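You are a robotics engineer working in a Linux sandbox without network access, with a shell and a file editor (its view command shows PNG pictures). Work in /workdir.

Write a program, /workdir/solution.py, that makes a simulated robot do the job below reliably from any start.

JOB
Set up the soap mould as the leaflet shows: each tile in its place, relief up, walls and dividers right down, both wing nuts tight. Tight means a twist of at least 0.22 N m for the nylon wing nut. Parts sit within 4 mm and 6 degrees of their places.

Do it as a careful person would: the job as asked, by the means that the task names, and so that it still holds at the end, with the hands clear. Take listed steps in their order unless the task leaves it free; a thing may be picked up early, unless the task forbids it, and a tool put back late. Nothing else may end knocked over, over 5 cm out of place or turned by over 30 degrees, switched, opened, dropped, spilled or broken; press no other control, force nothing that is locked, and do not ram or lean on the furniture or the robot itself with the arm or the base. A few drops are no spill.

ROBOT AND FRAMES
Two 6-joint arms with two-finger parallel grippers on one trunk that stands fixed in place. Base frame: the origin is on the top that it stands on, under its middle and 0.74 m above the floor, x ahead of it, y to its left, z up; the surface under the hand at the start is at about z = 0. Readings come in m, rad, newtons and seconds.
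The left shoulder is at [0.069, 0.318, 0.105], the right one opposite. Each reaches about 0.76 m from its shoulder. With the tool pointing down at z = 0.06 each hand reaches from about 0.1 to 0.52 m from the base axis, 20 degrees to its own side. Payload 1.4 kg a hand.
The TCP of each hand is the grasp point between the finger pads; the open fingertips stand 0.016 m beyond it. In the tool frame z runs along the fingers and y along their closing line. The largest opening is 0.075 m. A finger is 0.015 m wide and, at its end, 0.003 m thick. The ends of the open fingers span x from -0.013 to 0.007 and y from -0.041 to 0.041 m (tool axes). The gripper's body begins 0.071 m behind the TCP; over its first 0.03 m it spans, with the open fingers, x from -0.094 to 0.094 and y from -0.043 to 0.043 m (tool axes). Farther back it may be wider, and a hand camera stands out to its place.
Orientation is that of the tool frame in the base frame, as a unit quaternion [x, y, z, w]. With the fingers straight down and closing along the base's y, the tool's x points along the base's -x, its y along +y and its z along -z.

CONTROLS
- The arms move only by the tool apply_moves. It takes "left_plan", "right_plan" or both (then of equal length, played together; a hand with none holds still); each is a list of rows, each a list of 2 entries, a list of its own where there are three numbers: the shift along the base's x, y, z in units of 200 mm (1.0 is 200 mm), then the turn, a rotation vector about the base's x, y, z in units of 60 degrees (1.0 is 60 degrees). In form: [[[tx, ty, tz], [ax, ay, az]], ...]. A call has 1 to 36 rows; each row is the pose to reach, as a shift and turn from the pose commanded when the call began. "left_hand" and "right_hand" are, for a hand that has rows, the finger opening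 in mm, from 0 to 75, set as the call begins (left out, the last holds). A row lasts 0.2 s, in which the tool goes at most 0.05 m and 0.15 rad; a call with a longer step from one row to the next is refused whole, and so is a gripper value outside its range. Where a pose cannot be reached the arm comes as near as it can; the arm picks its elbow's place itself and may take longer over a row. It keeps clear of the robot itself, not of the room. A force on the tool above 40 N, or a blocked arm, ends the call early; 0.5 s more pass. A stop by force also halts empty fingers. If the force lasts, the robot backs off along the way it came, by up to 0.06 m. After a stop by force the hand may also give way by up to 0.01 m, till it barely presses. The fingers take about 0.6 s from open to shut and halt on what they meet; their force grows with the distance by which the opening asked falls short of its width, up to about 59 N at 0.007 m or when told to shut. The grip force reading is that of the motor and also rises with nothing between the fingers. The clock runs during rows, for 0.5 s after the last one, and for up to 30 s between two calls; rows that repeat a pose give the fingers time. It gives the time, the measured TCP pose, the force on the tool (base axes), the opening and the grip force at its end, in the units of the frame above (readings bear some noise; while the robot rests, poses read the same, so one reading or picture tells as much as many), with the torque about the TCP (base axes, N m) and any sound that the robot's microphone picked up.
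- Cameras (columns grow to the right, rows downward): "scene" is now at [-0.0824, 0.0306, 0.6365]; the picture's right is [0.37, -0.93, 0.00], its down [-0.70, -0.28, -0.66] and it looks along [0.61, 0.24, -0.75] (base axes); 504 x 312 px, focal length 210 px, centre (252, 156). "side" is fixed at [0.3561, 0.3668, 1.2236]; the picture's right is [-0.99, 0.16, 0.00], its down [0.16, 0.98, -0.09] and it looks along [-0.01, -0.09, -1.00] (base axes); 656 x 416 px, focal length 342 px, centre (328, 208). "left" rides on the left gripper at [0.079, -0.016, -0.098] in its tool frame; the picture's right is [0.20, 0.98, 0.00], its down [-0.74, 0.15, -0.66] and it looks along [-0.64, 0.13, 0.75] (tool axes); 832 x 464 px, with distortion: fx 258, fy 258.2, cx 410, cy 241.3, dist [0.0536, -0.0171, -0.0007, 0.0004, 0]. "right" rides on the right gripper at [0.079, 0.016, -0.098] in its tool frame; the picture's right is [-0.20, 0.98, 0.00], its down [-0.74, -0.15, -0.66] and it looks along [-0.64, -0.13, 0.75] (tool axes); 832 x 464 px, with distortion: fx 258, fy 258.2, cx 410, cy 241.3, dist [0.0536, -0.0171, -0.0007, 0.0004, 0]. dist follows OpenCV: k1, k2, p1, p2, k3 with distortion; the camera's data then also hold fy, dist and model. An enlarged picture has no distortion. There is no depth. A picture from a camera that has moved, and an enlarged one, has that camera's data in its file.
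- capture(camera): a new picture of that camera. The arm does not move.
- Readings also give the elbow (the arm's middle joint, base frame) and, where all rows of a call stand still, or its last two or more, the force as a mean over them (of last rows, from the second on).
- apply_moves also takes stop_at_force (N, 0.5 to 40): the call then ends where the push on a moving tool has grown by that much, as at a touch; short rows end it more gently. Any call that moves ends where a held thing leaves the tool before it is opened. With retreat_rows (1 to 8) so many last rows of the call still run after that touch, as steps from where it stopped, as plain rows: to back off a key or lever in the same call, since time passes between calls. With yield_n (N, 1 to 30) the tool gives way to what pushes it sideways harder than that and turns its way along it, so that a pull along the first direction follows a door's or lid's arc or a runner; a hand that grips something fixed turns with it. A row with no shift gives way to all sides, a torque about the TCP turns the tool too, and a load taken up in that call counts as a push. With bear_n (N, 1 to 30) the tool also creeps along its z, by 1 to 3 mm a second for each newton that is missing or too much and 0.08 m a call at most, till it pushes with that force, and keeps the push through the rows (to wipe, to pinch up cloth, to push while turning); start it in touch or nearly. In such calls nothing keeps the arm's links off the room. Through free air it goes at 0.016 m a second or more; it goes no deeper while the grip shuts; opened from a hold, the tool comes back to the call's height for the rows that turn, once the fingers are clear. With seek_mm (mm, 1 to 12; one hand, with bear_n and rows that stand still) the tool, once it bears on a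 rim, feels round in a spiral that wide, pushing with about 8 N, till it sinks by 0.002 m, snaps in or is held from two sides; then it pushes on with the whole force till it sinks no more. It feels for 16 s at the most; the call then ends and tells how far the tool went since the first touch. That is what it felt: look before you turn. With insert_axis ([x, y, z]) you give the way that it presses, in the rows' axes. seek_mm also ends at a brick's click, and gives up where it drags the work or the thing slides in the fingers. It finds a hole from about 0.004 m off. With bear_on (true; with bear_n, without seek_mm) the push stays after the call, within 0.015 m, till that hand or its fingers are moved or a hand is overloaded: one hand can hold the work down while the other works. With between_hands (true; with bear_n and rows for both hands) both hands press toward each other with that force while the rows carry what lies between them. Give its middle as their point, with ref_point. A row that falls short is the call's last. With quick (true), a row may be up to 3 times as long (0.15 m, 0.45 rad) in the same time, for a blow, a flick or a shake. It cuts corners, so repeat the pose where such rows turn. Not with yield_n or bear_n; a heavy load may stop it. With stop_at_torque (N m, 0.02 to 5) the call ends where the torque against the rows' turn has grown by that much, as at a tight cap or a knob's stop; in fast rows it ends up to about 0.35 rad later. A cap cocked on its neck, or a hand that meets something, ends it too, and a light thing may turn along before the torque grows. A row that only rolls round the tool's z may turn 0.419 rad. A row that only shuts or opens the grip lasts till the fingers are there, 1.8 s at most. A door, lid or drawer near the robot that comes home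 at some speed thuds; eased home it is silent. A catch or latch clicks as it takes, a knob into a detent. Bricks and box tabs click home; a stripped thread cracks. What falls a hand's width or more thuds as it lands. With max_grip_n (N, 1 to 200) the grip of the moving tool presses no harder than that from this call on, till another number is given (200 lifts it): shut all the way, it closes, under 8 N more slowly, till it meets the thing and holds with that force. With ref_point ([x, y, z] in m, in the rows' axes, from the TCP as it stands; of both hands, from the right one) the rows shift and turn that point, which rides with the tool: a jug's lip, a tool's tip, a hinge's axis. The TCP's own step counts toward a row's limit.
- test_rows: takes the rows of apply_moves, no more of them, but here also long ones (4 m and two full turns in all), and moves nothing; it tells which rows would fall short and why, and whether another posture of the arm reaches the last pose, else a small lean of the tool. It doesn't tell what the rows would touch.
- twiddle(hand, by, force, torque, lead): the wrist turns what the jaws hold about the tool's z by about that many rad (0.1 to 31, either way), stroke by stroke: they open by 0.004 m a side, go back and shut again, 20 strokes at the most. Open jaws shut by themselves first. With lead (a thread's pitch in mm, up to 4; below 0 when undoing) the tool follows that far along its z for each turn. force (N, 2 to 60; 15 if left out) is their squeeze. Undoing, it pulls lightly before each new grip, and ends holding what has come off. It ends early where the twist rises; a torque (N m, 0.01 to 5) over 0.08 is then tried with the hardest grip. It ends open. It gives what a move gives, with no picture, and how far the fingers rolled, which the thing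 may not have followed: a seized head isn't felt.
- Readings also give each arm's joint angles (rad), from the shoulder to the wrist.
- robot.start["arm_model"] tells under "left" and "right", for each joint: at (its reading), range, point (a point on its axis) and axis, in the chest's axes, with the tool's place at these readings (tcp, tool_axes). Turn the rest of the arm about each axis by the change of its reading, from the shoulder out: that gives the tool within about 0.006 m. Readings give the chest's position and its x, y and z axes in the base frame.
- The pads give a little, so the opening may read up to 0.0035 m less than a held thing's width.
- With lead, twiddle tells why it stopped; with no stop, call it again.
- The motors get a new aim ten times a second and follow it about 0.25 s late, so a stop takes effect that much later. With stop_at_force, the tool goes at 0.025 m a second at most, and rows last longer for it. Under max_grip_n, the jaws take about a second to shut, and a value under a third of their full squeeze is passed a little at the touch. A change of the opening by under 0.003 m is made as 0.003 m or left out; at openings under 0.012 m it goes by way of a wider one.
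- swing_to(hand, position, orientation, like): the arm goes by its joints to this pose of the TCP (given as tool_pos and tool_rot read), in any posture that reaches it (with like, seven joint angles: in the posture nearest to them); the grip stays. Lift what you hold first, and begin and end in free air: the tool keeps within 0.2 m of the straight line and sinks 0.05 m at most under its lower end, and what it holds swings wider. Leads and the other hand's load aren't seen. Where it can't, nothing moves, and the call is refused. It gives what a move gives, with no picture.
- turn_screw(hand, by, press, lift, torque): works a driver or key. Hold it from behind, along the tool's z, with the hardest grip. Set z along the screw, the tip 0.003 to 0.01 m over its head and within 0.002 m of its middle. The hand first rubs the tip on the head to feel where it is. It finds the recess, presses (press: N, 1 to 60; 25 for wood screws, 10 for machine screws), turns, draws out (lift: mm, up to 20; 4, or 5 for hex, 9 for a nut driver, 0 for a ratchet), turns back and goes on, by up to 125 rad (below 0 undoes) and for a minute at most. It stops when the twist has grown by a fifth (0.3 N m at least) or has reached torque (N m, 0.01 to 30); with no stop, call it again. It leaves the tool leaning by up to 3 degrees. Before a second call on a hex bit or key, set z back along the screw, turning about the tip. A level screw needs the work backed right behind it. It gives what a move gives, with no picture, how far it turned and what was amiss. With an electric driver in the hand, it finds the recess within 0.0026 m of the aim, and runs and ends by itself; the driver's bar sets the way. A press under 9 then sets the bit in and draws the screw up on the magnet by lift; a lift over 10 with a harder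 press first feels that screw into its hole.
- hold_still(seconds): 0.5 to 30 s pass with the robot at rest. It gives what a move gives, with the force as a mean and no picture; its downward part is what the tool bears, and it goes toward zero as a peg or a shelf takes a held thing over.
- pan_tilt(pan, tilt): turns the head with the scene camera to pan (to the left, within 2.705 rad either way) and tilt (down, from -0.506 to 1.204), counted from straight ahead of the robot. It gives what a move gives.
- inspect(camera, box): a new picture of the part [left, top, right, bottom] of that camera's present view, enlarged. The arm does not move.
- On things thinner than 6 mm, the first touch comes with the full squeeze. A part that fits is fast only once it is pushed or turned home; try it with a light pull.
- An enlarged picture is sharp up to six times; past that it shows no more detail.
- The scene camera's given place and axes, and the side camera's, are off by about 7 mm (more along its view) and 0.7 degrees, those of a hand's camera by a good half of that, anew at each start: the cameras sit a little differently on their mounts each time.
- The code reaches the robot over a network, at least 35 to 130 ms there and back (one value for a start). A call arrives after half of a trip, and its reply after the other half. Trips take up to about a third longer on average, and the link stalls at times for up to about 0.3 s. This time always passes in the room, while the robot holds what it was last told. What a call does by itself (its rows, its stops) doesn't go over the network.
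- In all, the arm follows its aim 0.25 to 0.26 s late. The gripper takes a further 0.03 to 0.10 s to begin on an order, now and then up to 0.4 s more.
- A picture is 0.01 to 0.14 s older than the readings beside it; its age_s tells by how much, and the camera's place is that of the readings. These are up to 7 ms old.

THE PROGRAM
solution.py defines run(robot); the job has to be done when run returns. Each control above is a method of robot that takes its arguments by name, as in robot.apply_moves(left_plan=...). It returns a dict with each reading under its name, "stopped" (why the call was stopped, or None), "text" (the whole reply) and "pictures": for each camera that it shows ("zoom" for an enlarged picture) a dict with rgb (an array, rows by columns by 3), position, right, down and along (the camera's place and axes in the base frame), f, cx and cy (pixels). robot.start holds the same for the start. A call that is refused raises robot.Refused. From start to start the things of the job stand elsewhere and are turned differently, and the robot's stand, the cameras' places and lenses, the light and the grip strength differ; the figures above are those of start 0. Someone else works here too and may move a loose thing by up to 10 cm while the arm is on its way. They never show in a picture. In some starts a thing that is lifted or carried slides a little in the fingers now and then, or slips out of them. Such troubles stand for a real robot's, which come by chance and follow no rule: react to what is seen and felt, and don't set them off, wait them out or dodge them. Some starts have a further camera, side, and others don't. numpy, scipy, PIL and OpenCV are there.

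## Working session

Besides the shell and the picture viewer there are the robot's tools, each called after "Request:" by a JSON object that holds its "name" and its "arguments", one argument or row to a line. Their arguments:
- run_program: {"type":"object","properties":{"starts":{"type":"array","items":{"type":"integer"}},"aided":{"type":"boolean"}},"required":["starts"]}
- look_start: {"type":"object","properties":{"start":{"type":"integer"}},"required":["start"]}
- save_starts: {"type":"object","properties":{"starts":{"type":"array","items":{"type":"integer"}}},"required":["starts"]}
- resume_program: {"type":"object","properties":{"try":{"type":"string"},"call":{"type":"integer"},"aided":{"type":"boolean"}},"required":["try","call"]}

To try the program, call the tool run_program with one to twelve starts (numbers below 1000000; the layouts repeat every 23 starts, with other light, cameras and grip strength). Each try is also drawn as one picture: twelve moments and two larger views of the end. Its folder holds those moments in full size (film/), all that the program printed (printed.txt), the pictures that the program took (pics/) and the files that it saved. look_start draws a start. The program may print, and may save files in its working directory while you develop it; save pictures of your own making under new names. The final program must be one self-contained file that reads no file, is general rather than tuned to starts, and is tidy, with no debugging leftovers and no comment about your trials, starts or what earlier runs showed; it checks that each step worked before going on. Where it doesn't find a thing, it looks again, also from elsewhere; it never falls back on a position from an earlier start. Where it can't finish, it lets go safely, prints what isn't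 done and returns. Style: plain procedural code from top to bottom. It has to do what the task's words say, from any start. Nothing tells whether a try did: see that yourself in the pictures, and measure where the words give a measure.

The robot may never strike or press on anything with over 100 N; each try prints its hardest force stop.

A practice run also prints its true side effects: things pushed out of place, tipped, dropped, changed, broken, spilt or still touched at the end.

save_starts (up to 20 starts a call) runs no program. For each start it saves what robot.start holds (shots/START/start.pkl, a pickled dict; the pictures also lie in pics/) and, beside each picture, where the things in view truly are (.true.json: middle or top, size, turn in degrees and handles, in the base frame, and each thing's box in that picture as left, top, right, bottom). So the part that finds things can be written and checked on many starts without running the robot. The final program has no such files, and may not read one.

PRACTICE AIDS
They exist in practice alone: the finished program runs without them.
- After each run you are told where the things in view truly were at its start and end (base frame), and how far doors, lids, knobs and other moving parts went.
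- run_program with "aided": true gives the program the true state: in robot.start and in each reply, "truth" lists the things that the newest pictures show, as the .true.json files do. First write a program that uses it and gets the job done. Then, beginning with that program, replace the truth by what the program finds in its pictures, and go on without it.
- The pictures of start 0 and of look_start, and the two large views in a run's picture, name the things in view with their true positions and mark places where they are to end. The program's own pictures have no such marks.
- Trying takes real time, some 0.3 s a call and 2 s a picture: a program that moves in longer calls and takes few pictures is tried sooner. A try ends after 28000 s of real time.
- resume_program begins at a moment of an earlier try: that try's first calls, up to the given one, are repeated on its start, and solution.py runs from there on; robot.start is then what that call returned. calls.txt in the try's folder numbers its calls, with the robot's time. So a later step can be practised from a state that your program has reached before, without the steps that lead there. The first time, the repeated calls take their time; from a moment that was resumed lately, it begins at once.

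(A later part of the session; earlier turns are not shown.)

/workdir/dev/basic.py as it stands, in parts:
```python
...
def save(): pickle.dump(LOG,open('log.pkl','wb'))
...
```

```bash
cd /workdir; cat src/6_looking.py src/7_calibration.py
```

```text
# ---------------------------------------------------------------- looking

def turn_head(job, pan, tilt):
    pan, tilt = float(pan), float(min(tilt, 1.2))
    if np.abs(np.subtract(job["now"]["head pan, tilt"], (pan, tilt))).max() > 0.02:
        note(job, job["robot"].pan_tilt(pan=pan, tilt=tilt))


def head_camera(job):
    """Roughly where the head's camera is, reckoned from where it was at the start."""
    (pan, tilt), pivot = job["now"]["head pan, tilt"], np.array([-0.16, 0, 0])
    position = pivot + rz(pan - job["first pan"]) @ (job["lens"]["head"]["position"] - pivot)
    return pose(rz(pan - np.pi / 2) @ rx(-np.pi / 2 - tilt), position)


def enlarged(job, camera, box):
    return job["robot"].inspect(camera="scene" if camera == "head" else camera, box=[int(b) for b in box])["pictures"]["zoom"]


def view_of(job, camera, picture):
    view = make_view(picture, camera, job["mount"][camera])
    view.update(source=camera, reading=view["reported"] if camera == "head" else joints(job, camera))
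    if camera == "head":
        job["head"] = job["stand"]["head"] @ view["reported"]
    return view


def pixels(job, camera, points):
    """Where points show in a camera's whole picture, as shares of its width and height."""
    lens = job["lens"][camera]
    seen = apply(inv(head_camera(job) if camera == "head" else tool(job, camera) @ job["mount"][camera]), points)
    return ([lens["cx"], lens["cy"]] + lens["f"] * seen[:, :2] / np.maximum(seen[:, 2:], 0.01)) / lens["rgb"].shape[1::-1]


def face(job, points):
    if (np.abs(pixels(job, "head", points) - 0.5) > 0.45).any():
        x, y, z = points.mean(0)
        turn_head(job, np.arctan2(y, x + 0.16), np.arctan2(0.63 - z, np.hypot(x + 0.16, y) - 0.08))


def look(job, camera, points):
    """A picture from the head or a hand, enlarged so that the points fill it."""
    uv, size = np.clip(pixels(job, camera, points), 0, 1), job["lens"][camera]["rgb"].shape[1::-1]
    half = np.clip(np.ptp(uv, axis=0).max() * 1.08 + 0.03, 1 / 6, 1) / 2
    centre = np.clip((uv.min(0) + uv.max(0)) / 2, half, 1 - half)
    return view_of(job, camera, enlarged(job, camera, np.r_[(centre - half) * size, (centre + half) * size]))


def outline(job, name, T=None, margin=0.0):
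    box = SHAPES[job["kind"][name]]["box"] + np.outer([-1, 1], [margin, margin, margin])
    return apply(job["poses"][name] if T is None else T, corners_of(box))


def link_masks(job, arm):
    frames = job["stand"][arm] @ [pose(p=arm_foot(arm) - [0, 0, 0.15]), *links(arm, joints(job, arm) + job["joint_error"][arm])]
    return [("bench", mask, T) for mask, T in zip([LINK_MASK] * 3 + [WRIST_MASK], frames)]


def bench_scene(job):
    return [(name, SHAPES[job["kind"][name]], np.eye(4)) for name in job["poses"]] + [("bench", solid, T) for solid, T in job["racks"]]


def scene_now(job):
    """All that may show in a picture, as (body, shape, pose on the body), and the bodies' poses."""
    poses = dict(job["poses"], bench=np.eye(4), head=job["head"], **{arm: tool(job, arm) for arm in ARMS})
    if job["held"]:
        poses[job["held"]["name"]] = poses[job["held"]["arm"]] @ job["held"]["in_hand"]
    scene = bench_scene(job)
    for arm in ARMS:
        scene += [(arm, FINGER_MASKS[k], shift(0, k * opening(job, arm) / 2, 0)) for k in (-1, 1)]
        scene += [(arm, HAND_MASK, np.eye(4))] + link_masks(job, arm)
    return scene, poses


def kept(job, view):
    """Makes a view independent of the robot's later moves: it gets a body of its own, and the arms as they stood."""
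    scene, poses = scene_now(job)
    old, new = view["body"], f"{view['body']} at {job['now']['time']} {view['centre']}"
    robot = [(new, solid, local) if name == old else ("bench", solid, poses[name] @ local) for name, solid, local in scene[len(bench_scene(job)):]]
    return dict(view, body=new, pose=poses[old], **{"only here": robot})


def poses_with(job, views):
    return dict(job["poses"], bench=np.eye(4), **{view["body"]: view["pose"] for view in views})


def belief(job, name, poses):
    """What is known of a body's pose before a picture is fitted."""
    T, held = poses[name], job["held"]
    if name in ARMS or name == "head":
        return prior(name, None, T, *((1.5, 0.3) if name in ARMS else (0.8, 0.1)))
    if held and held["name"] == name:
        slide = 0.3 if held["checked"] else 3
        return prior(name, held["arm"], inv(poses[held["arm"]]) @ T, (slide, 0.3, slide),
                     (12 if job["kind"][name] == "nut" else 0.4, 4, 0.4), pivot=np.array([-0.004, 0, 0.002]))
    if name in job["placed"]:
        play = (0.3, 0.3, 0.5) if job["kind"][name] in ("block", "cleat") else (0.5, 0.6, 0.5)
        return prior(name, "base", nearest_alike(job["kind"][name], job["placed"][name], inv(poses["base"]) @ T), play, (0.5, 0.3, 1))
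    flat, gap = levelled(job["kind"][name], T)
    if gap < 0.0025:
        return prior(name, None, flat, (8, 8, 0.2), (3, 3, 10) if job["kind"][name] == "nut" else (0.15, 0.15, 5))
    return prior(name, None, T, (8, 8, 1.5), (3, 3, 5))


def mould(job):
    return ["base"] + list(job["placed"])


def adopt(job, result, names, arm=None):
    """Takes fitted poses over, and with them where the arm's hand truly is."""
    job["poses"].update({name: result["poses"][name] for name in names})
    if arm:
        job["joint_error"][arm] = job["joint_error"][arm] + joints_for(job, arm, result["poses"][arm])[0] - joints(job, arm)
    if job["held"] and job["held"]["name"] in names:
        job["held"]["in_hand"] = inv(result["poses"][job["held"]["arm"]]) @ result["poses"][job["held"]["name"]]


def grooves_seen(view, scene, poses, name, kind):
    """How plainly a wall's or a block's grooves show where its pose puts them."""
    if kind == "wall":
        spots, beside = [(x, y, z) for x in (-GROOVE_X, GROOVE_X) for y, z in GROOVE_PROBES], [8, 0, 0]
    else:
        spots, beside = [(y - 8, 0, z) for y, z in GROOVE_PROBES], [0, 8, 0]
    camera = poses[view["body"]] @ view["mount"]
    points = apply(inv(camera) @ poses[name], (np.array(spots)[:, None] + np.outer([0, -1, 1], beside)).reshape(-1, 3) / 1000)
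    uv = project(view, points)
    placed = [(body, solid, poses[body] @ local) for body, solid, local in scene + view.get("only here", [])]
    depth = cast(camera[:3, 3], rays_of(view, camera, uv), placed)[0]
    shown = ((depth > points[:, 2] - 0.001) & (uv > 0).all(1) & (uv < view["size"]).all(1)).reshape(-1, 3).all(1)
    colour = opponent(sample(view["rgb"], uv)).reshape(-1, 3, 3)
    return (np.minimum(norm(colour[:, :1] - colour[:, 1:]).min(1), 0.4) - 0.12)[shown].sum()


GROOVE_PROBES = [(y, z) for y in (-5.5, -3.8) for z in (0, 50)] * 2 + [(-7, z) for z in (12, 20, 30, 38)]


def right_way_round(view, scene, poses, name, kind):
    """The part's pose, turned half round if its grooves are on the other side."""
    if kind not in ("wall", "block"):
        return poses[name]
    options = [poses[name], poses[name] @ pose(rz(np.pi))]
    return options[np.argmax([grooves_seen(view, scene, dict(poses, **{name: T}), name, kind) for T in options])]


# ---------------------------------------------------------------- finding things on the bench

# How each material differs from the bench in the picture (see opponent): lit from above, and in the shade.
TINTS = {"table": [(0, 0, 0), (-0.45, 0, 0.02)], "red": [(-0.15, 0.52, -0.07), (-0.8, 0.68, 0.19)],
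         "pine": [(0.23, 0.04, 0.19), (-0.45, 0.21, 0.33)], "white": [(0.56, -0.43, -0.42), (0, -0.3, -0.31)],
         "pink": [(0.35, 0.87, -1.0), (-0.39, 1.0, -0.85)], "yellow": [(0.19, 0.03, 1.64), (-0.57, 0.19, 1.85)],
         "green": [(-0.02, -2.0, 0.53), (-0.74, -1.6, 0.68)], "black": [(-0.9, -0.38, -0.5), (-1.4, -0.25, -0.3)],
         "room": [(0.2, -1.9, -1.0), (-0.5, -1.5, -0.9)]}
VANTAGES = [(None, -0.4), (None, 0.55), ("left", 0.85), ("right", -0.75)]
RACK_TOP = 0.005
Q_ASIDE = np.array([0.75, 0.35, 1.0, 0.9, np.pi / 2, 0.0])


def camera_of(view):
    return view["pose"] @ view["mount"]


def silhouettes(job, view, scene, material=None):
    mask, poses = np.zeros(view["rgb"].shape[:2], np.uint8), poses_with(job, [view])
    for name, solid, local in scene:
        for box, m in zip(solid["boxes"], solid["material"]):
            points = apply(inv(camera_of(view)) @ poses[name] @ local, corners_of(box))
            if material in (None, m) and points[:, 2].max() > 0.05:
                points[:, 2] = np.maximum(points[:, 2], 0.03)
                cv2.fillConvexPoly(mask, cv2.convexHull(np.round(project(view, points)).astype(np.int32)), 1)
    return cv2.dilate(mask, np.ones((3, 3))) > 0


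def with_materials(job, view):
    """Adds to a view of the head the material that each pixel shows, judged against the colour of the bench."""
    if "bench colour" not in job:
        uv = project(view, apply(inv(camera_of(view)), grid(range(120, 520, 10), range(-400, 300, 10), [0], 0)[:, :3]))
        job["bench colour"] = np.median(sample(view["rgb"], uv[((uv > 0) & (uv < view["size"])).all(1)]), 0)
    colour = opponent(view["rgb"] * ALBEDO[0] / job["bench colour"]) - opponent(ALBEDO[0])
    tints = np.array(list(TINTS.values()), np.float32).reshape(-1, 3) * [0.25, 1, 1]
    nearest = ((tints ** 2).sum(1) - 2 * (colour * [0.25, 1, 1]) @ tints.T).argmin(2)
    view.update(material=np.array([MATERIALS.index(m) for m in TINTS])[nearest // 2], lit=nearest % 2 == 0)
    return view


def wide_view(job, vantage):
    """The head's whole picture at twice its size, with one arm held aside or both at rest."""
    aside, pan = vantage
    for arm in ARMS:
        if arm != aside:
            rest(job, arm)
    if aside:
        travel(job, aside, Q_ASIDE)
    turn_head(job, pan, 0.85)
    h, w = np.array(job["lens"]["head"]["rgb"].shape[:2]) // 2
    quarters = [[enlarged(job, "head", (x, y, x + w, y + h)) for x in (0, w)] for y in (0, h)]
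    rgb = np.vstack([np.hstack([quarter["rgb"] for quarter in row]) for row in quarters])
    return with_materials(job, kept(job, view_of(job, "head", dict(quarters[0][0], rgb=rgb))))


def template(kind, T):
    """Points on a part's upper side, points inside it and points just around it, as it lies at T."""
    solid = SHAPES[kind]
    low, high = apply(T, solid["points"]).min(0) - 0.008, apply(T, solid["points"]).max(0) + 0.008
    xy = np.stack(np.meshgrid(np.arange(low[0], high[0], 0.0013), np.arange(low[1], high[1], 0.0013), indexing="ij"), -1)
    depth, material, _ = cast(np.array([0, 0, 8.0]), np.c_[xy.reshape(-1, 2) / 8, -np.ones(xy.size // 2)], [(kind, solid, T)])
    hit, own = (depth < 8).reshape(xy.shape[:2]).astype(np.uint8), (material == solid["material"][0]).reshape(xy.shape[:2])
    top = np.c_[xy[own], 8 - depth[own.ravel()]]
    around = xy[cv2.dilate(hit, np.ones((11, 11))) > cv2.dilate(hit, np.ones((5, 5)))]
    top, around = (points[np.linspace(0, len(points) - 1, 47).astype(int)] for points in (top, around))
    inside = top[::2] * [1, 1, 0.6 if kind != "nut" else 1]
    return top, inside, np.c_[around, np.full(len(around), np.median(top[:, 2]))]


def candidates(job, view, kind, R, height, area):
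    """Likely poses of a part that is turned by R and lies at some height, judged by the materials in a view."""
    rng = np.random.default_rng(0)
    scene, camera, m = bench_scene(job), camera_of(view), SHAPES[kind]["material"][0]
    robot = silhouettes(job, view, view["only here"])
    own = (view["material"] == m) & ~silhouettes(job, view, scene, m) & ~(robot & (MATERIALS[m] in ("white", "black")))
    lit = own & (view["lit"] | (kind == "nut"))
    doubt = 0.35 * (robot | silhouettes(job, view, scene))
    around = lit if kind != "nut" else (view["material"] != MATERIALS.index("table")) & (doubt == 0) | own
    maps = np.dstack([np.maximum(lit, doubt), np.maximum(own, doubt), around]).astype(np.float32)
    T = shift(0, 0, height) @ resting(kind, R)
    groups = template(kind, T)
    points, group = np.vstack(groups), np.repeat([0, 1, 2], [len(g) for g in groups])
    weights = np.array([0.6, 0.4, -0.8])[group] / np.bincount(group)[group]
    rays = rays_of(view, camera, np.argwhere(lit)[:, ::-1])
    xy = camera[:2, 3] + rays[:, :2] * (np.median(groups[0][:, 2]) - camera[2, 3]) / np.minimum(rays[:, 2:], -0.01)
    xy = xy[(xy > area[0]).all(1) & (xy < area[1]).all(1) & (free_of_clutter(job["clutter"], xy) > 0)]
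    if not len(xy):
        return []
    radius = norm(points[:, :2]).max()
    xy = rng.permutation(xy[np.unique(np.round(xy / (0.012 if kind == "base" else 0.005)), axis=0, return_index=True)[1]])[:1500]
    yaws = np.arange(0, 2 * np.pi if kind == "nut" else np.pi, min(0.012 / radius, 0.3))
    d = np.c_[np.repeat(xy, len(yaws), 0), np.tile(yaws, len(xy))]

    def scores(d, blur):
        c, s = np.cos(d[:, 2:]), np.sin(d[:, 2:])
        world = np.stack(np.broadcast_arrays(d[:, :1] + c * points[:, 0] - s * points[:, 1], d[:, 1:2] + s * points[:, 0] + c * points[:, 1], points[:, 2]), -1)
        uv = project(view, (world.astype(np.float32) - camera[:3, 3].astype(np.float32)) @ camera[:3, :3].astype(np.float32))
        values = sample(cv2.GaussianBlur(maps, (0, 0), blur), uv)[:, np.arange(len(points)), group]
        return np.where(((uv > 0) & (uv < view["size"])).all(2), values, 0.3) @ weights

    def distinct(d, score, count):
        keep = []
        for k in np.argsort(-score)[:3000]:
            gaps = np.abs(d[keep] - d[k]) if keep else np.ones((1, 3))
            if (norm(gaps[:, :2]) + radius * np.abs(np.sin(gaps[:, 2] / (1 + (kind == "nut"))))).min() > 0.006 + 0.12 * radius:
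                keep.append(k)
                if len(keep) == count:
                    break
        return d[keep], score[keep]

    d, score = distinct(d, np.concatenate([scores(part, 1.5) for part in np.array_split(d, len(d) // 15000 + 1)]), 30)
    for size in (0.005, 0.003, 0.002, 0.001):
        trials = d[:, None] + np.r_[np.zeros((1, 3)), rng.normal(size=(60, 3))] * [size, size, size / radius]
        score = scores(trials.reshape(-1, 3), 0.8).reshape(len(d), -1)
        d, score = trials[np.arange(len(d)), score.argmax(1)], score.max(1)
    return [(value, pose(rz(yaw), (x, y, 0)) @ T) for (x, y, yaw), value in zip(*distinct(d, score, 4))]


def spot(job, views, name, turns, heights=None, area=BENCH):
    """Looks for a part in views of the head. Gives how well the best pose fits (0 to 1) and that pose."""
    kind = job["kind"][name]
    heights = heights or [RACK_TOP if kind in RACKS and turns[0][2, 2] == 1 else 0]
    found = [(score, T, view) for view in views for R in turns for height in heights for score, T in candidates(job, view, kind, R, height, area)]
    best = 0, None
    for score, T, view in sorted(found, key=lambda f: -f[0])[:5]:
        if score < max(0.25, 2 * best[0] - 1 + 0.05):
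            break
        scene, poses = bench_scene(job) + [(name, SHAPES[kind], np.eye(4))], dict(poses_with(job, [view]), **{name: T})
        poses = search([view], scene, poses, [name], {name}, (2.5, 2.5, 0), (0, 0, 0.15 / norm(np.ptp(SHAPES[kind]["box"], axis=0)) * 1.5))
        result = fit([view], scene, poses, [belief(job, name, poses)], {name}, (4, 3), 3.0)
        merit = (score + result["share"][name]) / 2
        if merit > best[0]:
            best = merit, right_way_round(view, scene, result["poses"], name, kind)
    return best


def map_clutter(job, views):
    """Maps the signed distance to the bench's edges and to the tall things on it, with all that these hide."""
    xy = np.stack(np.meshgrid(*[np.arange(low, high, CELL) for low, high in BENCH.T], indexing="ij"), -1)
    foreign, bare = np.zeros((2,) + xy.shape[:2], bool)
    for view in views:
        known = silhouettes(job, view, bench_scene(job) + view["only here"])
        odd = np.isin(view["material"], [MATERIALS.index(m) for m in ("white", "black", "room")])
        uv = project(view, apply(inv(camera_of(view)), np.dstack([xy, np.zeros(xy.shape[:2])])))
        inside = ((uv > 0) & (uv < view["size"] - 1)).all(2) & (sample(known.astype(np.float32), uv) == 0)
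        foreign |= inside & (sample(odd.astype(np.float32), uv) > 0.5)
        bare |= inside & (sample((view["material"] == 0).astype(np.float32), uv) > 0.5)
    foreign = (foreign & ~bare & ((xy[..., 0] > 0.48) | (np.abs(xy[..., 1]) > 0.42))).astype(np.uint8)
    _, labels, stats, _ = cv2.connectedComponentsWithStats(cv2.morphologyEx(foreign, cv2.MORPH_OPEN, np.ones((3, 3))))
    foreign = ((labels > 0) & (stats[labels, cv2.CC_STAT_AREA] > 400)).astype(np.uint8)
    labels = cv2.connectedComponents(1 - cv2.morphologyEx(foreign, cv2.MORPH_CLOSE, np.ones((9, 9))))[1]
    free = (labels == labels[40, 180]).astype(np.uint8)
    sides = xy[(free == 0) & (xy[..., 0] > 0.12) & (xy[..., 0] < 0.48), 1]
    right, left = sides[sides < -0.4].max(initial=BENCH[0, 1]), sides[sides > 0.4].min(initial=BENCH[1, 1])
    job["walls"] = [block_at(pose(), [[-1, low, 0], [1, high, 1]]) for low, high in ((-2, right), (left, 2))]
    job["clutter"] = CELL * (cv2.distanceTransform(free, cv2.DIST_L2, 5) - cv2.distanceTransform(1 - free, cv2.DIST_L2, 5)).clip(-250, 250)


SURE, LIKELY = 0.78, 0.65


def survey(job, names, views):
    """Finds the named parts anew. Adds to the views, from one side after another, till all of them show well."""
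    merits = dict.fromkeys(names, 0)
    for name in names:
        job["poses"].pop(name, None)
    for count, usual, enough in ((2, True, SURE), (4, True, SURE), (4, False, LIKELY)):
        wanted = [name for name in names if merits[name] < enough - 0.15 * (job["kind"][name] == "nut")]
        if wanted:
            views += [wide_view(job, vantage) for vantage in VANTAGES[len(views):count]]
        for name in wanted:
            turns, usual_turns = rest_turns(job["kind"][name]), 3 if job["kind"][name] == "nut" else 1
            best = job["poses"].pop(name, None)
            merit, T = spot(job, views, name, turns[:usual_turns] if usual else turns[usual_turns:])
            if merit > max(merits[name], 0.5):
                merits[name], best = merit, T
            if best is not None:
                job["poses"][name] = best

# ---------------------------------------------------------------- calibrating the arms and cameras on the parts

FINGERTIP = np.array([0.0, 0.0, 0.016])


def fingertips_seen(job, arm):
    """Where the point between the fingertips lies for the hand's camera, or None if the fingers show badly."""
    views = []
    for width in (0.02, 0.075):
        set_jaws(job, arm, width)
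        view = look(job, arm, apply(tool(job, arm), np.array(cuboid(-30, 15, -55, 55, -20, 25)) / 1000))
        view["only here"] = [("hand", FINGERS[k], shift(0, k * opening(job, arm) / 2, 0)) for k in (-1, 1)]
        views.append(dict(view, body="camera", mount=np.eye(4)))
    nominal = job["nominal mount"][arm]
    poses = search(views, [], {"hand": np.eye(4), "camera": nominal}, ["camera"], {"hand"}, 3.5, 0.1)
    result = fit(views, [], poses, [prior("camera", None, nominal, 4, 0.2)], {"hand"}, (5, 3, 2), 2.0)
    return apply(inv(result["poses"]["camera"]), FINGERTIP) if result["share"]["hand"] > 0.7 else None


def viewpoints(job, arm):
    """Joint angles, as unlike as may be, at which the hand looks at the base, and then at other parts, from a safe height."""
    rng, chosen, n = np.random.default_rng(0), [], 800
    others = [T[:3, 3] for name, T in job["poses"].items() if job["kind"][name] != "nut"]
    for centres, count in (([job["poses"]["base"][:3, 3]], 4), (others, 9)):
        centre = rng.choice(centres, n) + [0, 0, 0.02]
        bearing = np.arctan2(*(centre - arm_foot(arm)).T[1::-1])
        R = rz(bearing) @ ry(-rng.uniform(-0.2, 0.9, n)) @ rx(rng.uniform(-0.45, 0.45, n)) @ rz(rng.uniform(-1.2, 1.2, n)) @ DOWN
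        tools = pose(R, centre - R[:, :, 2] * rng.uniform(0.14, 0.21, (n, 1)))
        q, margin = joints_for(job, arm, tools)
        room = np.minimum(clearance(tools, hand_balls(arm, 0.075), obstacles(job)), room_for_arm(job, arm, q, obstacles(job)))
        q = q[(margin > 0.1) & (tools[:, 2, 3] > 0.14) & (room > 0.035)]
        while len(q) and len(chosen) < count:
            gaps = norm((q[:, None] - chosen) * [3, 2, 2, 1, 1, 0.6]).min(1) if chosen else -norm(q - q.mean(0))
            chosen.append(q[gaps.argmax()])
    return chosen


def landmarks(job):
    return {name for name in job["poses"] if job["kind"][name] != "nut"}


def total_share(result, names):
    return sum(result["share"][name] * result["count"][name] for name in names) / (sum(result["count"][name] for name in names) + 10)


def landmark_view(job, arm, mm, degrees):
    """A whole picture from the hand, with the hand's pose fitted to the parts in it; None if that fails."""
    view = kept(job, view_of(job, arm, enlarged(job, arm, (0, 0) + job["lens"][arm]["rgb"].shape[1::-1])))
    body, scene, poses = view["body"], bench_scene(job), poses_with(job, [view])
    for spread in (1, 2, 0.5, 3):
        start = search([view], scene, poses, [body], landmarks(job), spread * mm, spread * degrees, frame=view["pose"] @ shift(0, 0, 0.1))
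        result = fit([view], scene, start, [prior(body, None, start[body], 10, 2)], landmarks(job), (8, 5, 3), 5.0)
        if total_share(result, landmarks(job)) > 0.55:
            return dict(view, pose=result["poses"][body], covariance=result["covariance"][body])
    return None


def adjust(job, views):
    """Fits the parts and the views' cameras to one another."""
    poses, names = poses_with(job, views), landmarks(job)
    priors = [prior(view["body"], None, view["pose"], 6, 0.6) for view in views] + [belief(job, name, poses) for name in names]
    result = fit(views, bench_scene(job), poses, priors, names, (6, 4, 3, 2), 6.0)
    job["poses"].update({name: result["poses"][name] for name in names})
    start = result["poses"]
    for view in views:
        alone = fit([view], bench_scene(job), start, [prior(view["body"], None, start[view["body"]], 10, 2)], names, (2,), 6.0)
        view.update(pose=alone["poses"][view["body"]], covariance=alone["covariance"][view["body"]])


def solve_calibration(job, source, views, fingertips=None):
    """Finds how an arm or the head stands, how its joints misread and how its camera sits. Gives each view's misfit."""
    views = [view for view in views if view["source"] == source]
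    sigma = np.r_[0.015, 0.015, 0.004, 0.012, 0.02, 0.02, np.full(6, 0.03), np.repeat([0.007, 0.012] if source == "head" else [0.004, 0.005], 3)]
    floor = np.diag(np.repeat([0.0007, 0.003], 3) ** 2)
    weights = [np.linalg.cholesky(inv(4 * view["covariance"] + floor)).T for view in views]

    def residuals(x):
        stand, joint_error, mount = (x * sigma).reshape(3, 6)
        job["stand"][source], job["mount"][source] = nudged(np.eye(4), stand), nudged(job["nominal mount"][source], mount)
        job["calibration"][source] = job["joint_error"][source] = joint_error
        misfits = []
        for view, weight in zip(views, weights):
            T = job["stand"][source] @ view["reading"] if source == "head" else tool_for(job, source, view["reading"])
            misfits.append(weight @ offset(T @ job["mount"][source] @ inv(view["mount"]), view["pose"]))
        if fingertips is not None:
            misfits.append((apply(job["mount"][source], fingertips) - FINGERTIP) / 0.0003)
        return np.concatenate(misfits + [x])

    best = least_squares(residuals, np.zeros(len(sigma)), loss="soft_l1", f_scale=2, max_nfev=25).x
    return norm(residuals(best)[:6 * len(views)].reshape(-1, 6))


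def calibrate(job, views):
    """Has each hand look at the parts from several sides, and works out the errors of the arms and the head."""
    fingertips = dict.fromkeys(ARMS)
    for arm in ARMS:
        rest(job, arm)
        fingertips[arm], count = fingertips_seen(job, arm), 0
        solve_calibration(job, arm, views, fingertips[arm])
        for q in viewpoints(job, arm):
            travel(job, arm, q)
            if fingertips[arm] is None:
                fingertips[arm] = fingertips_seen(job, arm)
            view = landmark_view(job, arm, *((4, 0.7) if count else (12, 2.0)))
            if view:
                views, count = views + [view], count + 1
                solve_calibration(job, arm, views, fingertips[arm])
        if count < 4:
            raise Setback(f"the {arm} hand's camera does not find the parts")
    adjust(job, views)
    for source in ARMS + ["head"]:
        if np.median(solve_calibration(job, source, views, fingertips.get(source))) > 5:
            raise Setback(f"the pictures from the {source} camera do not agree")
    job["calibrated"] = True
```

```bash
cd /workdir; cat src/8_handling.py src/9_job.py; echo ------; cat dev/trace.py dev/snap.py dev/x.py dev/tr.sh dev/lib.py
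```

```text
# ---------------------------------------------------------------- taking and placing

def yaw_spread(kind, mm):
    return np.degrees(mm / 1000 / norm(SHAPES[kind]["box"][1, :2]))


def sight(job, arm, name):
    """Fits a loose part, and where the hand truly is, to a picture from that hand."""
    kind = job["kind"][name]
    view = look(job, arm, outline(job, name, margin=0.012))
    scene, before = scene_now(job)
    for mm in (3, 8):
        poses = search([view], scene, before, [name], {name}, (mm, mm, 1), (0.3, 0.3, yaw_spread(kind, mm * 0.7)))
        poses[name] = right_way_round(view, scene, poses, name, kind)
        flat = dict(poses, **{name: pose(poses[name][:3, :3], np.r_[poses[name][:2, 3], before[name][2, 3]])})
        result = fit([view], scene, poses, [belief(job, arm, poses), belief(job, name, flat)], {name})
        if result["share"][name] > (0.45 if kind == "nut" or name in job["doubted"] else 0.65):
            adopt(job, result, [name], arm)
            job["doubted"].discard(name)
            return
    job["doubted"].add(name)
    raise Setback(f"the {kind} is not where it was seen")


def pick(job, plan):
    """Takes the part and lifts it. Gives False if it lies so differently that a new plan is needed."""
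    name, arm = plan["name"], plan["arm"]
    kind, planned = job["kind"][name], job["poses"][name]
    grasp, width = GRASPS[kind]["tool"][plan["grasp"]], GRASPS[kind]["width"][plan["grasp"]]
    target = as_gripped(kind, planned) @ grasp
    travel_to(job, arm, target @ BACK_OFF, jaws_for(arm, target, width, obstacles(job, [name])))
    sight(job, arm, name)
    if apart(kind, planned, job["poses"][name]) > 0.008:
        return False
    target = as_gripped(kind, job["poses"][name]) @ grasp
    if lies_flat(kind, planned):
        line_up(job, arm, shift(0, 0, 0.008) @ target, target[None, :3, 3], 0.001)
        lower(job, arm, shift(0, 0, -0.004) @ target)
    else:
        near = target @ shift(0, 0, -0.02)
        line_up(job, arm, near, near[None, :3, 3], 0.0012, target[:3, 2])
        reach(job, arm, target, step=0.006, stop_at_force=18)
        for _ in range(2):
            if abs(offset(target, tool(job, arm))[2]) > 0.0015:
                reach(job, arm, target, step=0.006, stop_at_force=18)
    if norm(offset(target, tool(job, arm))[:3]) > 0.005:
        raise Setback(f"the fingers do not get around the {kind}")
    set_jaws(job, arm, 0)
    if not -0.005 < opening(job, arm) - width < 0.002 or opening(job, arm) < 0.0003:
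        raise Setback(f"the fingers shut to {opening(job, arm) * 1000:.1f} mm on the {kind}")
    seen = inv(tool(job, arm)) @ as_gripped(kind, job["poses"][name])
    slip = offset(seen @ grasp, np.eye(4)) * [1, 0, 1, 0, 1, 0]
    job["held"] = {"name": name, "arm": arm, "in_hand": nudged(np.eye(4), slip) @ inv(grasp), "width": width, "checked": False}
    stopped = glide(job, arm, [shift(0, 0, 0.03) @ tool(job, arm)], step=0.01)
    if stopped:
        raise Setback(f"lifting the {kind} was stopped: {stopped}")
    return True


def locate(job, arm, name, goal):
    """Fits the hand, the mould and a part that is held or has just been put down to pictures from the hand and the head."""
    held = job["held"] is not None
    scene, before = scene_now(job)
    points = np.vstack([outline(job, name, goal, 0.012), outline(job, name, before[name])])
    face(job, np.vstack([outline(job, "base"), points]))
    along = (points - goal[:3, 3]) @ goal[:3, 0]
    groups = [points[along < 0], points[along > 0]] if np.ptp(along) > 0.2 else [points]
    views = [look(job, arm, points)] + [look(job, "head", group) for group in groups]
    scene, before = scene_now(job)
    bodies = [other for other in mould(job) if other != name] + [name]
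    priors = [belief(job, body, before) for body in [arm, "head"] + bodies]
    for spread in (0, 1, 3):
        poses = before
        if spread:
            poses = search(views[:1], scene, poses, [arm] + [name] * held, set(bodies[:-1]), 1.5 * spread, 0.2 * spread, frame=goal)
            poses = search(views, scene, poses, [name], {name}, np.multiply(spread, (2, 0.3, 2) if held else 1.5),
                           np.multiply(spread, (0.5, 2.5, 0.5) if held else 1.5), frame=poses[arm] if held else None)
        result = fit(views, scene, poses, priors, set(bodies))
        if min(result["share"][name], total_share(result, bodies[:-1])) > (0.55 if spread else 0.7):
            adopt(job, result, bodies, arm)
            return
    raise Setback(f"the {job['kind'][name]} or the mould is not where it should be")


def placed_of(job, kind):
    return [job["poses"][name] for name in job["placed"] if job["kind"][name] == kind]


def aimed(job, goal, kind):
    """The pose on the base for a part that goes to goal, allowing for how the grooves and slots that take it truly stand."""
    if "divider" not in kind:
        return goal
    to_goal = inv(goal)
    if kind == "long divider":
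        ends = np.array([apply(to_goal @ T, (-0.0125, 0, 0.04)) for T in placed_of(job, "block")])
        along = np.clip(np.mean([(to_goal @ T)[0, 3] for T in placed_of(job, "wall")]) - ends[:, 0].mean(), -0.0005, 0.0005) + ends[:, 0].mean()
    else:
        def nearest(T, y):
            return min(apply(to_goal @ T, [(k * GROOVE_X / 1000, y, 0.04) for k in (-1, 1)]), key=lambda p: abs(p[1]))
        slot = nearest(placed_of(job, "long divider")[0], 0)
        ends, along = np.array([nearest(T, -0.0045) for T in placed_of(job, "wall")] + [slot]), slot[0]
    slope, across = np.polyfit(ends[:, 0], ends[:, 1], 1)
    return goal @ pose(rz(slope), (along, across, 0))


def scrub(job, arm, kind, size):
    """Rubs the held part to and fro, along and across itself, while it bears lightly on what it has caught on."""
    centre, t = aim(job, arm), np.arange(1, 37) / 36
    axes, half = (centre @ job["held"]["in_hand"])[:3, :3], SHAPES[kind]["box"][1, :2]
    long, short = axes[:, half.argmax()], axes[:, half.argmin()]
    waves = size * np.minimum(4 * np.minimum(t, 1 - t), 1)[:, None] * np.sin(2 * np.pi * np.outer(t, (3, 4, 2.5)))
    rows = [nudged(centre, np.r_[a * long + b * short, 0, 0, 0.5 * c / max(half.max(), 0.08)]) for a, b, c in waves]
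    play(job, arm, joints_for(job, arm, np.array(rows))[0])


def let_go(job):
    """Eases off, opens the fingers and draws them back along their length."""
    held = job["held"]
    name, arm = held["name"], held["arm"]
    T = tool(job, arm)
    job["poses"][name], job["held"] = T @ held["in_hand"], None
    set_jaws(job, arm, jaws_for(arm, T, held["width"], obstacles(job, [name])))
    glide(job, arm, [aim(job, arm) @ BACK_OFF], step=0.008)


def misfit(kind, T, goal):
    """How far a part's corners lie beside, and above, where they would be at the goal."""
    corners = corners_of(SHAPES[kind]["box"])
    gap = apply(T, corners) - apply(nearest_alike(kind, goal, T), corners)
    return norm(gap[:, :2]).max(), gap[:, 2].max()


def next_stop(kind, top):
    """The height at which to look whether the part has got past the next edge."""
    ahead = [height for height in CATCHES[kind] if top > height - 0.0045]
    return max(min(ahead[0], top) - 0.006, 0) if ahead and kind != "wall" else 0


def work_in(job, arm, name, on_base):
    """Brings the held part from over its seat right down into it, edge by edge, and tries again where it catches."""
    kind, rng = job["kind"][name], np.random.default_rng(len(job["placed"]))
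    stop, trim, misses, unsure = None, None, 0, True
    while misses < 10:
        if unsure:
            locate(job, arm, name, job["poses"]["base"] @ on_base)
            job["held"]["checked"] = True
        goal = aimed(job, job["poses"]["base"] @ on_base, kind)
        target = goal @ inv(job["held"]["in_hand"])
        top = misfit(kind, tool(job, arm) @ job["held"]["in_hand"], goal)[1]
        caught = stop is not None and top > stop + 0.004
        if stop == 0 and not caught:
            return
        misses += caught
        if caught and misses % 2:
            scrub(job, arm, kind, 0.006)
        else:
            if caught or stop is None:
                over = shift(0, 0, min(top + 0.002, ENTRY[kind]) + 0.004)
                target = pose(p=np.r_[rng.normal(size=2) * 0.0006 * (misses > 2), 0]) @ target
                if caught:
                    glide(job, arm, [nudged(shift(0, 0, 0.008) @ tool(job, arm), trim)], step=0.006)
                on_stud = kind in ("block", "cleat") and top > ENTRY[kind] - 0.004
                feet = apply(over @ goal, corners_of(SHAPES[kind]["box"] * [1, 1, 0]) * (not on_stud))
                line_up(job, arm, over @ target, feet, 0.0005 if "divider" in kind else 0.0008, trim=trim)
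                trim = lag(job, arm)
            stop = next_stop(kind, top)
        above = lower(job, arm, shift(0, 0, stop - 0.002 * (stop == 0)) @ target)
        unsure = above > 0.003 + 0.002 * (stop == 0) or kind == "wall" or "divider" in kind
    raise Setback(f"the {kind} does not go in")


def push_outward(job, arm, out):
    """Raises a wall just off the floor and sets it down against the base's rim, to leave room for the end blocks."""
    seated = tool(job, arm)
    ease_off(job, arm)
    for _ in range(5):
        if tool(job, arm)[2, 3] < seated[2, 3] + 0.0012:
            move_by(job, arm, z=0.0025)
    move_by(job, arm, *(0.006 * out), step=0.003)
    lower(job, arm, pose(p=0.001 * out - [0, 0, 0.001]) @ seated)


def put_in(job, plan, seat):
    name, arm = plan["name"], plan["arm"]
    kind, on_base = job["kind"][name], inv(job["poses"]["base"]) @ plan["goal"]
    travel_to(job, arm, shift(0, 0, ENTRY[kind] + 0.018) @ plan["goal"] @ inv(job["held"]["in_hand"]))
    work_in(job, arm, name, on_base)
    if kind == "wall":
        push_outward(job, arm, job["poses"]["base"][:3, :3] @ seat[:3, 1])
    ease_off(job, arm)
    let_go(job)
    job["placed"][name], job["poses"][name] = seat, job["poses"]["base"] @ on_base
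    locate(job, arm, name, job["poses"][name])
    beside, above = misfit(kind, job["poses"][name], job["poses"]["base"] @ seat)
    if beside > 0.003 or above > 0.0025:
        del job["placed"][name]
        raise Setback(f"the {kind} sits {beside * 1000:.1f} mm beside and {above * 1000:.1f} mm above its place")


def put_down(job, plan):
    """Stands the held part on the bench, to take it again in another way."""
    name, arm = plan["name"], plan["arm"]
    target = plan["goal"] @ inv(job["held"]["in_hand"])
    travel_to(job, arm, shift(0, 0, 0.025) @ target)
    line_up(job, arm, shift(0, 0, 0.012) @ target, target[None, :3, 3], 0.002)
    lower(job, arm, shift(0, 0, -0.002) @ target, press=2.5)
    ease_off(job, arm)
    let_go(job)
    job["poses"][name] = levelled(job["kind"][name], job["poses"][name])[0]

# ---------------------------------------------------------------- the job

def begin(robot):
    start = robot.start
    job = {"robot": robot, "now": dict(start), "poses": {}, "kind": {"base": "base"}, "placed": {}, "held": None, "racks": [], "doubted": set(),
           "adrift": set(ARMS), "out": set(ARMS), "calibrated": False, "walls": [], "stand": dict.fromkeys(ARMS + ["head"], np.eye(4)), "calibration": {arm: np.zeros(6) for arm in ARMS},
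           "lens": dict(start["pictures"], head=start["pictures"]["scene"]), "head": camera_pose(start["pictures"]["scene"])}
    job["joint_error"], job["first pan"] = dict(job["calibration"]), start["head pan, tilt"][0]
    job["command"] = {arm: joints(job, arm) for arm in ARMS}
    job["nominal mount"] = dict({arm: inv(read_pose(job, arm)) @ camera_pose(job["lens"][arm]) for arm in ARMS}, head=np.eye(4))
    job["mount"] = dict(job["nominal mount"])
    job["clutter"] = np.ones(np.ceil(np.diff(BENCH, axis=0)[0] / CELL).astype(int), np.float32)
    for kind, _ in sum(STEPS, []):
        job["kind"][f"{kind} {sum(other == kind for other in job['kind'].values()) + 1}"] = kind
    return job


def prepare(job):
    """Finds the parts and what stands around them, and calibrates the robot on them."""
    views = [wide_view(job, vantage) for vantage in VANTAGES]
    for names in (["base"], [name for name in job["kind"] if name != "base"]):
        survey(job, names, views)
        if "base" not in job["poses"]:
            raise Setback("the mould's base is not to be seen")
        adjust(job, views)
        job["racks"] = [(RACKS[job["kind"][name]], T) for name, T in job["poses"].items() if job["kind"][name] in RACKS]
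        map_clutter(job, views)
    calibrate(job, views)


def open_seats(job, step):
    return [(kind, seat) for kind, seat in step if not any(seat is taken for taken in job["placed"].values())]


def next_move(job, seats):
    """Brings one part to one of the seats, or a stage nearer to it."""
    kinds = {kind for kind, _ in seats}
    plan = plan_move(job, [name for name in job["poses"] if job["kind"][name] in kinds and name not in job["placed"]], seats)
    if plan is None:
        raise Setback("no way is found to take the next part")
    if pick(job, plan):
        if plan["seat"] is None:
            put_down(job, plan)
        else:
            put_in(job, plan, seats[plan["seat"]][1])


def recover(job):
    if job["held"] or job["placed"] and 0:
        raise Setback("stop")
    for arm in ARMS:
        rest(job, arm)
    survey(job, [name for name in job["kind"] if name not in mould(job)], [])


def run(robot):
    job = begin(robot)
    prepare(job)
    work(job)


def work(job):
    for step in STEPS[:6]:
        setbacks = 0
        while open_seats(job, step):
            try:
                next_move(job, open_seats(job, step))
            except Setback as setback:
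                print(setback)
                setbacks += 1
                if setbacks > 2:
                    raise
                recover(job)
------

# ================= dev only
import re, pickle, time, json, os, traceback
np.set_printoptions(precision=1, suppress=True, linewidth=220)
LOG = open('trace.txt', 'w', buffering=1)
CALLS = [0]; SEEN = {}
class Proxy:
    def __init__(s, r): s.r = r; s.start = r.start; s.Refused = r.Refused
    def __getattr__(s, n):
        f = getattr(s.r, n)
        def g(*a, **k):
            CALLS[0] += 1
            out = f(*a, **k)
            if out.get('stopped'): log('   STOPPED', n, out['stopped'])
            if n not in ('inspect', 'capture'):
                for l in out.get('text', '').split('\n'):
                    key = re.sub(r'[-0-9.]+', '#', l)
                    if l.split(':')[0] not in s.start and 'mean force' not in l and SEEN.setdefault(key, 0) < (50 if re.search('sound|heard|click|thud|crack', l) else 2):
                        SEEN[key] += 1; log('   TEXT', n, l)
            return out
        return g
def log(*a): print(re.sub(r'\[ ', '[', re.sub(r'(?<![0-9])-0\.(?![0-9])', '0.', re.sub(' +', ' ', ' '.join(map(str, (CALLS[0],) + a))))), file=LOG)
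def mmdeg(d): return np.r_[d[:3] * 1e3, np.degrees(d[3:])]
def draw(view, scene, poses, wanted, spacing=3.0):
    im = np.clip(view['rgb'], 0, 255).astype(np.uint8).copy()
    e = visible_edges(view, scene, poses, set(wanted), spacing)
    if len(e['uv']):
        e['at'], e['quality'] = edge_candidates(view, e, 3)
        gap, w, _ = edge_residuals(view, e, poses, [], 2.5)
        for p, g, ww in zip(e['uv'], gap, w):
            im[int(round(p[1])), int(round(p[0]))] = (0, 255, 255) if ww > 0.1 and abs(g) < 1.3 else (255, 0, 0)
    return im
DEPTH = [0]; LASTFIT = {}
_fit = fit
def fit(views, scene, poses, priors, wanted, *a, **k):
    r = _fit(views, scene, poses, priors, wanted, *a, **k)
    LASTFIT.update(views=views, scene=scene, r=r, wanted=wanted, priors=priors, n=LASTFIT.get('n', 0) + 1)
    return r
def show_fit(tag):
    if 'r' not in LASTFIT: return
    f = LASTFIT; r = f['r']
    ims = [draw(v, f['scene'], r['poses'], f['wanted']) for v in f['views']]
    h = max(i.shape[0] for i in ims)
    cv2.imwrite(f'fit_{CALLS[0]:04d}_{tag}.jpg', np.hstack([np.pad(i, ((0, h - i.shape[0]), (0, 0), (0, 0))) for i in ims])[..., ::-1], [1, 92])
    out = []
    for p in f['priors']:
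        P = r['poses'][p['parent']] if p['parent'] else np.eye(4)
        d = mmdeg(offset(inv(P) @ r['poses'][p['body']], p['nominal']))
        if p is f['priors'][-1] or p is f['priors'][0] or np.abs(d).max() > 2:
            out.append(f"{p['body'].split(' at ')[0]} {r['share'].get(p['body'], total_share(r, f['wanted'])):.2f}/{r['count'].get(p['body'], sum(r['count'].values()))} {d}")
    log('   fit', tag, f"x{f['n']}", ' | '.join(out)); LASTFIT.clear()
def traced(name, after=None, show=False):
    f = globals()[name]
    def g(*a, **k):
        t = time.time()
        if show: LASTFIT.clear()
        try:
            out = f(*a, **k)
        except Setback as e:
            if show: show_fit(name)
            log(name, 'SETBACK', e); raise
        if show: show_fit(name)
        if after: log(name, after(out, *a, **k))
        return out
    globals()[name] = g
def forces(job, arm): return f"F{np.array(job['now'][arm + '_force']).round().astype(int)} lag{(offset(aim(job, arm), tool(job, arm))[:3] * 1e3).round().astype(int)}"
traced('fingertips_seen', lambda o, *a: None if o is None else o * 1e3, True)
traced('landmark_view', None, True)
traced('solve_calibration', lambda o, job, c, *a: f"{c} {o} dq{np.degrees(job['calibration'][c])} stand{mmdeg(offset(job['stand'][c], np.eye(4)))} mount{mmdeg(offset(job['mount'][c], job['nominal mount'][c]))}")
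traced('map_clutter', lambda o, job, *a: np.array([job['walls'][1][2][1], job['walls'][0][3][1]]) * 1e3)
traced('survey', lambda o, job, names, v: f"{len(v)} views " + ' '.join(f"{n}:{MERIT.get(n, 0):.2f}{np.round(job['poses'][n][:3, 3] * 1e3).astype(int) if n in job['poses'] else None}" for n in names))
MERIT = {}
_spot = spot
def spot(job, v, name, *a, **k):
    o = _spot(job, v, name, *a, **k); MERIT[name] = o[0]; return o
traced('sight', None, True)
traced('locate', None, True)
traced('plan_move', lambda p, *a: p and f"{p['name']} {p['arm']} g{p['grasp']} seat {p['seat']} cost {p['cost']:.1f} hops {p['hops']}")
traced('line_up', lambda o, job, arm, target, *a, **k: f"{mmdeg(offset(tool(job, arm), target))} {forces(job, arm)}")
traced('scrub', lambda o, job, arm, *a: f"z {tool(job, arm)[2, 3] * 1e3:.1f} {forces(job, arm)}")
traced('lower', lambda o, job, arm, target, *a: f"{mmdeg(offset(tool(job, arm), target))} z {tool(job, arm)[2, 3] * 1e3:.1f} {forces(job, arm)}")
traced('set_jaws', lambda o, job, arm, w, *a: f"{arm} {w * 1e3:.1f} -> {opening(job, arm) * 1e3:.1f} {job['now'][arm + '_finger_force']} at {tool(job, arm)[:3, 3] * 1e3} {forces(job, arm)}")
def rel(k, T, goal): return mmdeg(offset(min([inv(goal) @ T @ a for a in alike(k)], key=lambda A: apart(k, A, np.eye(4))), np.eye(4)))
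traced('misfit', lambda o, k, T, goal: f"{k} {np.array(o) * 1e3} {rel(k, T, goal)}")
def save_state(job):
    st = {k: v for k, v in job.items() if k != 'robot'}
    st['now'] = {k: v for k, v in st['now'].items() if k != 'pictures'}
    seats = [s for step in STEPS for _, s in step]
    st['placed'] = {n: [i for i, s in enumerate(seats) if s is t][0] for n, t in job['placed'].items()}
    st['racks'] = [([k for k in RACKS if RACKS[k] is s][0], T) for s, T in job['racks']]
    st['lens'] = {k: dict(v, rgb=np.zeros(v['rgb'].shape[:2] + (0,))) for k, v in job['lens'].items()}
    pickle.dump(st, open(f'state_{CALLS[0]:04d}.pkl', 'wb'))
def load_state(path, robot):
    job = pickle.load(open(path, 'rb')); job['robot'] = robot; job.setdefault('doubted', set())
    seats = [s for step in STEPS for _, s in step]
    job['placed'] = {n: seats[i] for n, i in job['placed'].items()}
    job['racks'] = [(RACKS[k], T) for k, T in job['racks']]
    return job
_next_move = next_move
def next_move(job, seats):
    save_state(job); log('==== next_move', f"t={job['now']['time']:.0f} real={time.time() - T0:.0f}")
    return _next_move(job, seats)
_run = run
T0 = time.time()
def run(robot):
    robot = Proxy(robot)
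    try:
        if RESUME:
            CALLS[0] = int(RESUME[-8:-4]); job = load_state(RESUME, robot)
            EXPERIMENT(job) if 'EXPERIMENT' in globals() else work(job)
        else:
            _run(robot)
    except Exception:
        log(traceback.format_exc()[-500:]); print(traceback.format_exc()[-100:])
    if "job" in locals(): save_state(job)
    log("end", f"real={time.time() - T0:.0f}")
def snap(job, arm, tag, r=0.035, head=True):
    pts = apply(tool(job, arm), np.array(cuboid(-r, r, -r, r, 0.012 - r, 0.012 + r)))
    if head: face(job, pts)
    views = [look(job, arm, pts)] + ([look(job, 'head', pts)] if head else [])
    scene, poses = scene_now(job)
    ims = [draw(v, scene, poses, [n for n in job['poses'] if 'nut' in n] + ['base'], 6.0) for v in views]
    cv2.imwrite(f'snap_{CALLS[0]:04d}_{tag}.jpg', np.hstack([np.pad(i, ((0, 464 - i.shape[0]), (0, 0), (0, 0))) for i in ims])[..., ::-1], [1, 92])
_sj = set_jaws
def set_jaws(job, arm, w, *a):
    if 'snap' in job: snap(job, arm, 'before')
    _sj(job, arm, w, *a)
    if 'snap' in job: snap(job, arm, 'after')
def snap(job, arm, tag, r=0.035, head=True):
    pts = apply(tool(job, arm), np.array(cuboid(-r, r, -r, r, 0.012 - r, 0.012 + r)))
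    if head: face(job, pts)
    views = [look(job, arm, pts)] + ([look(job, 'head', pts)] if head else [])
    scene, poses = scene_now(job)
    ims = [draw(v, scene, poses, [n for n in job['poses'] if 'nut' in n] + ['base'], 6.0) for v in views]
    cv2.imwrite(f'snap_{CALLS[0]:04d}_{tag}.jpg', np.hstack([np.pad(i, ((0, 464 - i.shape[0]), (0, 0), (0, 0))) for i in ims])[..., ::-1], [1, 92])
_sj = set_jaws
def set_jaws(job, arm, w, *a):
    if 'snap' in job: snap(job, arm, 'before')
    _sj(job, arm, w, *a)
    if 'snap' in job: snap(job, arm, 'after')
def EXPERIMENT(job):
    job['snap'] = 1
    for i in range(3):
        next_move(job, open_seats(job, STEPS[6]))
        if any(job['poses'][n][2, 2] > 0.9 for n in ('nut 1', 'nut 2')): break
    del job['snap']
#!/bin/bash
# tr.sh RUN [from] [lines] [width] : compact trace
grep -v '^ *File\|^ *[~^]' /workdir/runs/$1*/trace.txt | awk -v a=${2:-0} '$1>=a' | sed 's/fit locate/loc/; s/ [0-9.]*\/[0-9]* \[[-0-9. ]*\] |/ |/' | cut -c1-${4:-150} | head -${3:-80}
import pickle,time,json,sys,glob,os
from PIL import Image
for f in sorted(glob.glob('/workdir/src/[0-9]*.py')): exec(compile(open(f).read(),f,'exec'))
np.set_printoptions(precision=2,suppress=True,linewidth=200)
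NAME={'mould base':'base','side wall':'wall','end block':'block','long divider':'long divider','short divider':'short divider','clamp cleat':'cleat','sun tile':'sun','leaf tile':'leaf','flower tile':'flower'}
LAY=json.load(open('/workdir/dev/layouts.json'))
def truth_of(s): return [(NAME[t['name']],pose(rz(np.radians(t['yaw'])),t['centre'][:2]+[t['foot_top_z'][0]])) for t in LAY[str(s%23)]]
def sheet(ims,cols,out='/workdir/dev/a.png',scale=1):
    h=max(i.shape[0] for i in ims);w=max(i.shape[1] for i in ims)
    M=np.zeros((h*((len(ims)+cols-1)//cols),w*cols,3),np.uint8)
    for k,i in enumerate(ims): M[(k//cols)*h:,(k%cols)*w:][:i.shape[0],:i.shape[1]]=i
    Image.fromarray(cv2.resize(M,None,fx=scale,fy=scale,interpolation=cv2.INTER_AREA)).save(out)
def diff(A,B): d=offset(A,B); return np.r_[d[:3]*1e3,np.degrees(d[3:])]
def stitched(q): return dict(q[0],rgb=np.vstack([np.hstack([q[0]['rgb'],q[1]['rgb']]),np.hstack([q[2]['rgb'],q[3]['rgb']])]))

def load(path):
    job=pickle.load(open(path,'rb')); seats=[s for step in STEPS for _,s in step]
    job['placed']={n:seats[i] for n,i in job['placed'].items()}; job['racks']=[(RACKS[k],T) for k,T in job['racks']]
    return job
```

View /workdir/runs/021_start25/fit_0533_sight.jpg

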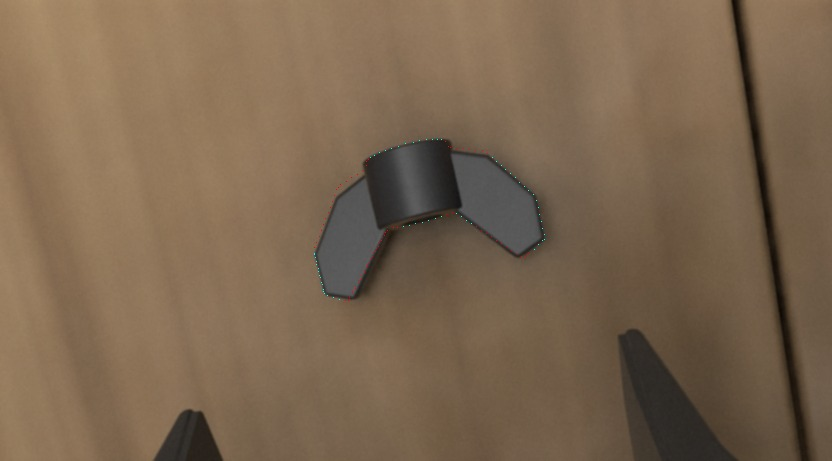

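```bash
cd /workdir; ls runs/021_start25 runs/021_start25/pics | head -40; ls runs/020_start25 | head -50; python - <<'E'
from PIL import Image
im=Image.open('/workdir/runs/021_start25/fit_0533_sight.jpg').crop((290,115,570,325)).resize((1120,840),Image.LANCZOS); im.save('/workdir/dev/a.png')
E
```

```text
runs/021_start25:
calls.txt
film
film.png
fit_0533_sight.jpg
pics
printed.txt
solution.py
state_0530.pkl
state_0533.pkl
trace.txt

runs/021_start25/pics:
590_zoom.json
590_zoom.png
calls.txt
film
film.png
fit_0507_sight.jpg
fit_0533_sight.jpg
pics
printed.txt
snap_0515_before.jpg
snap_0518_after.jpg
snap_0526_before.jpg
snap_0529_after.jpg
solution.py
state_0505.pkl
state_0530.pkl
state_0543.pkl
trace.txt
```

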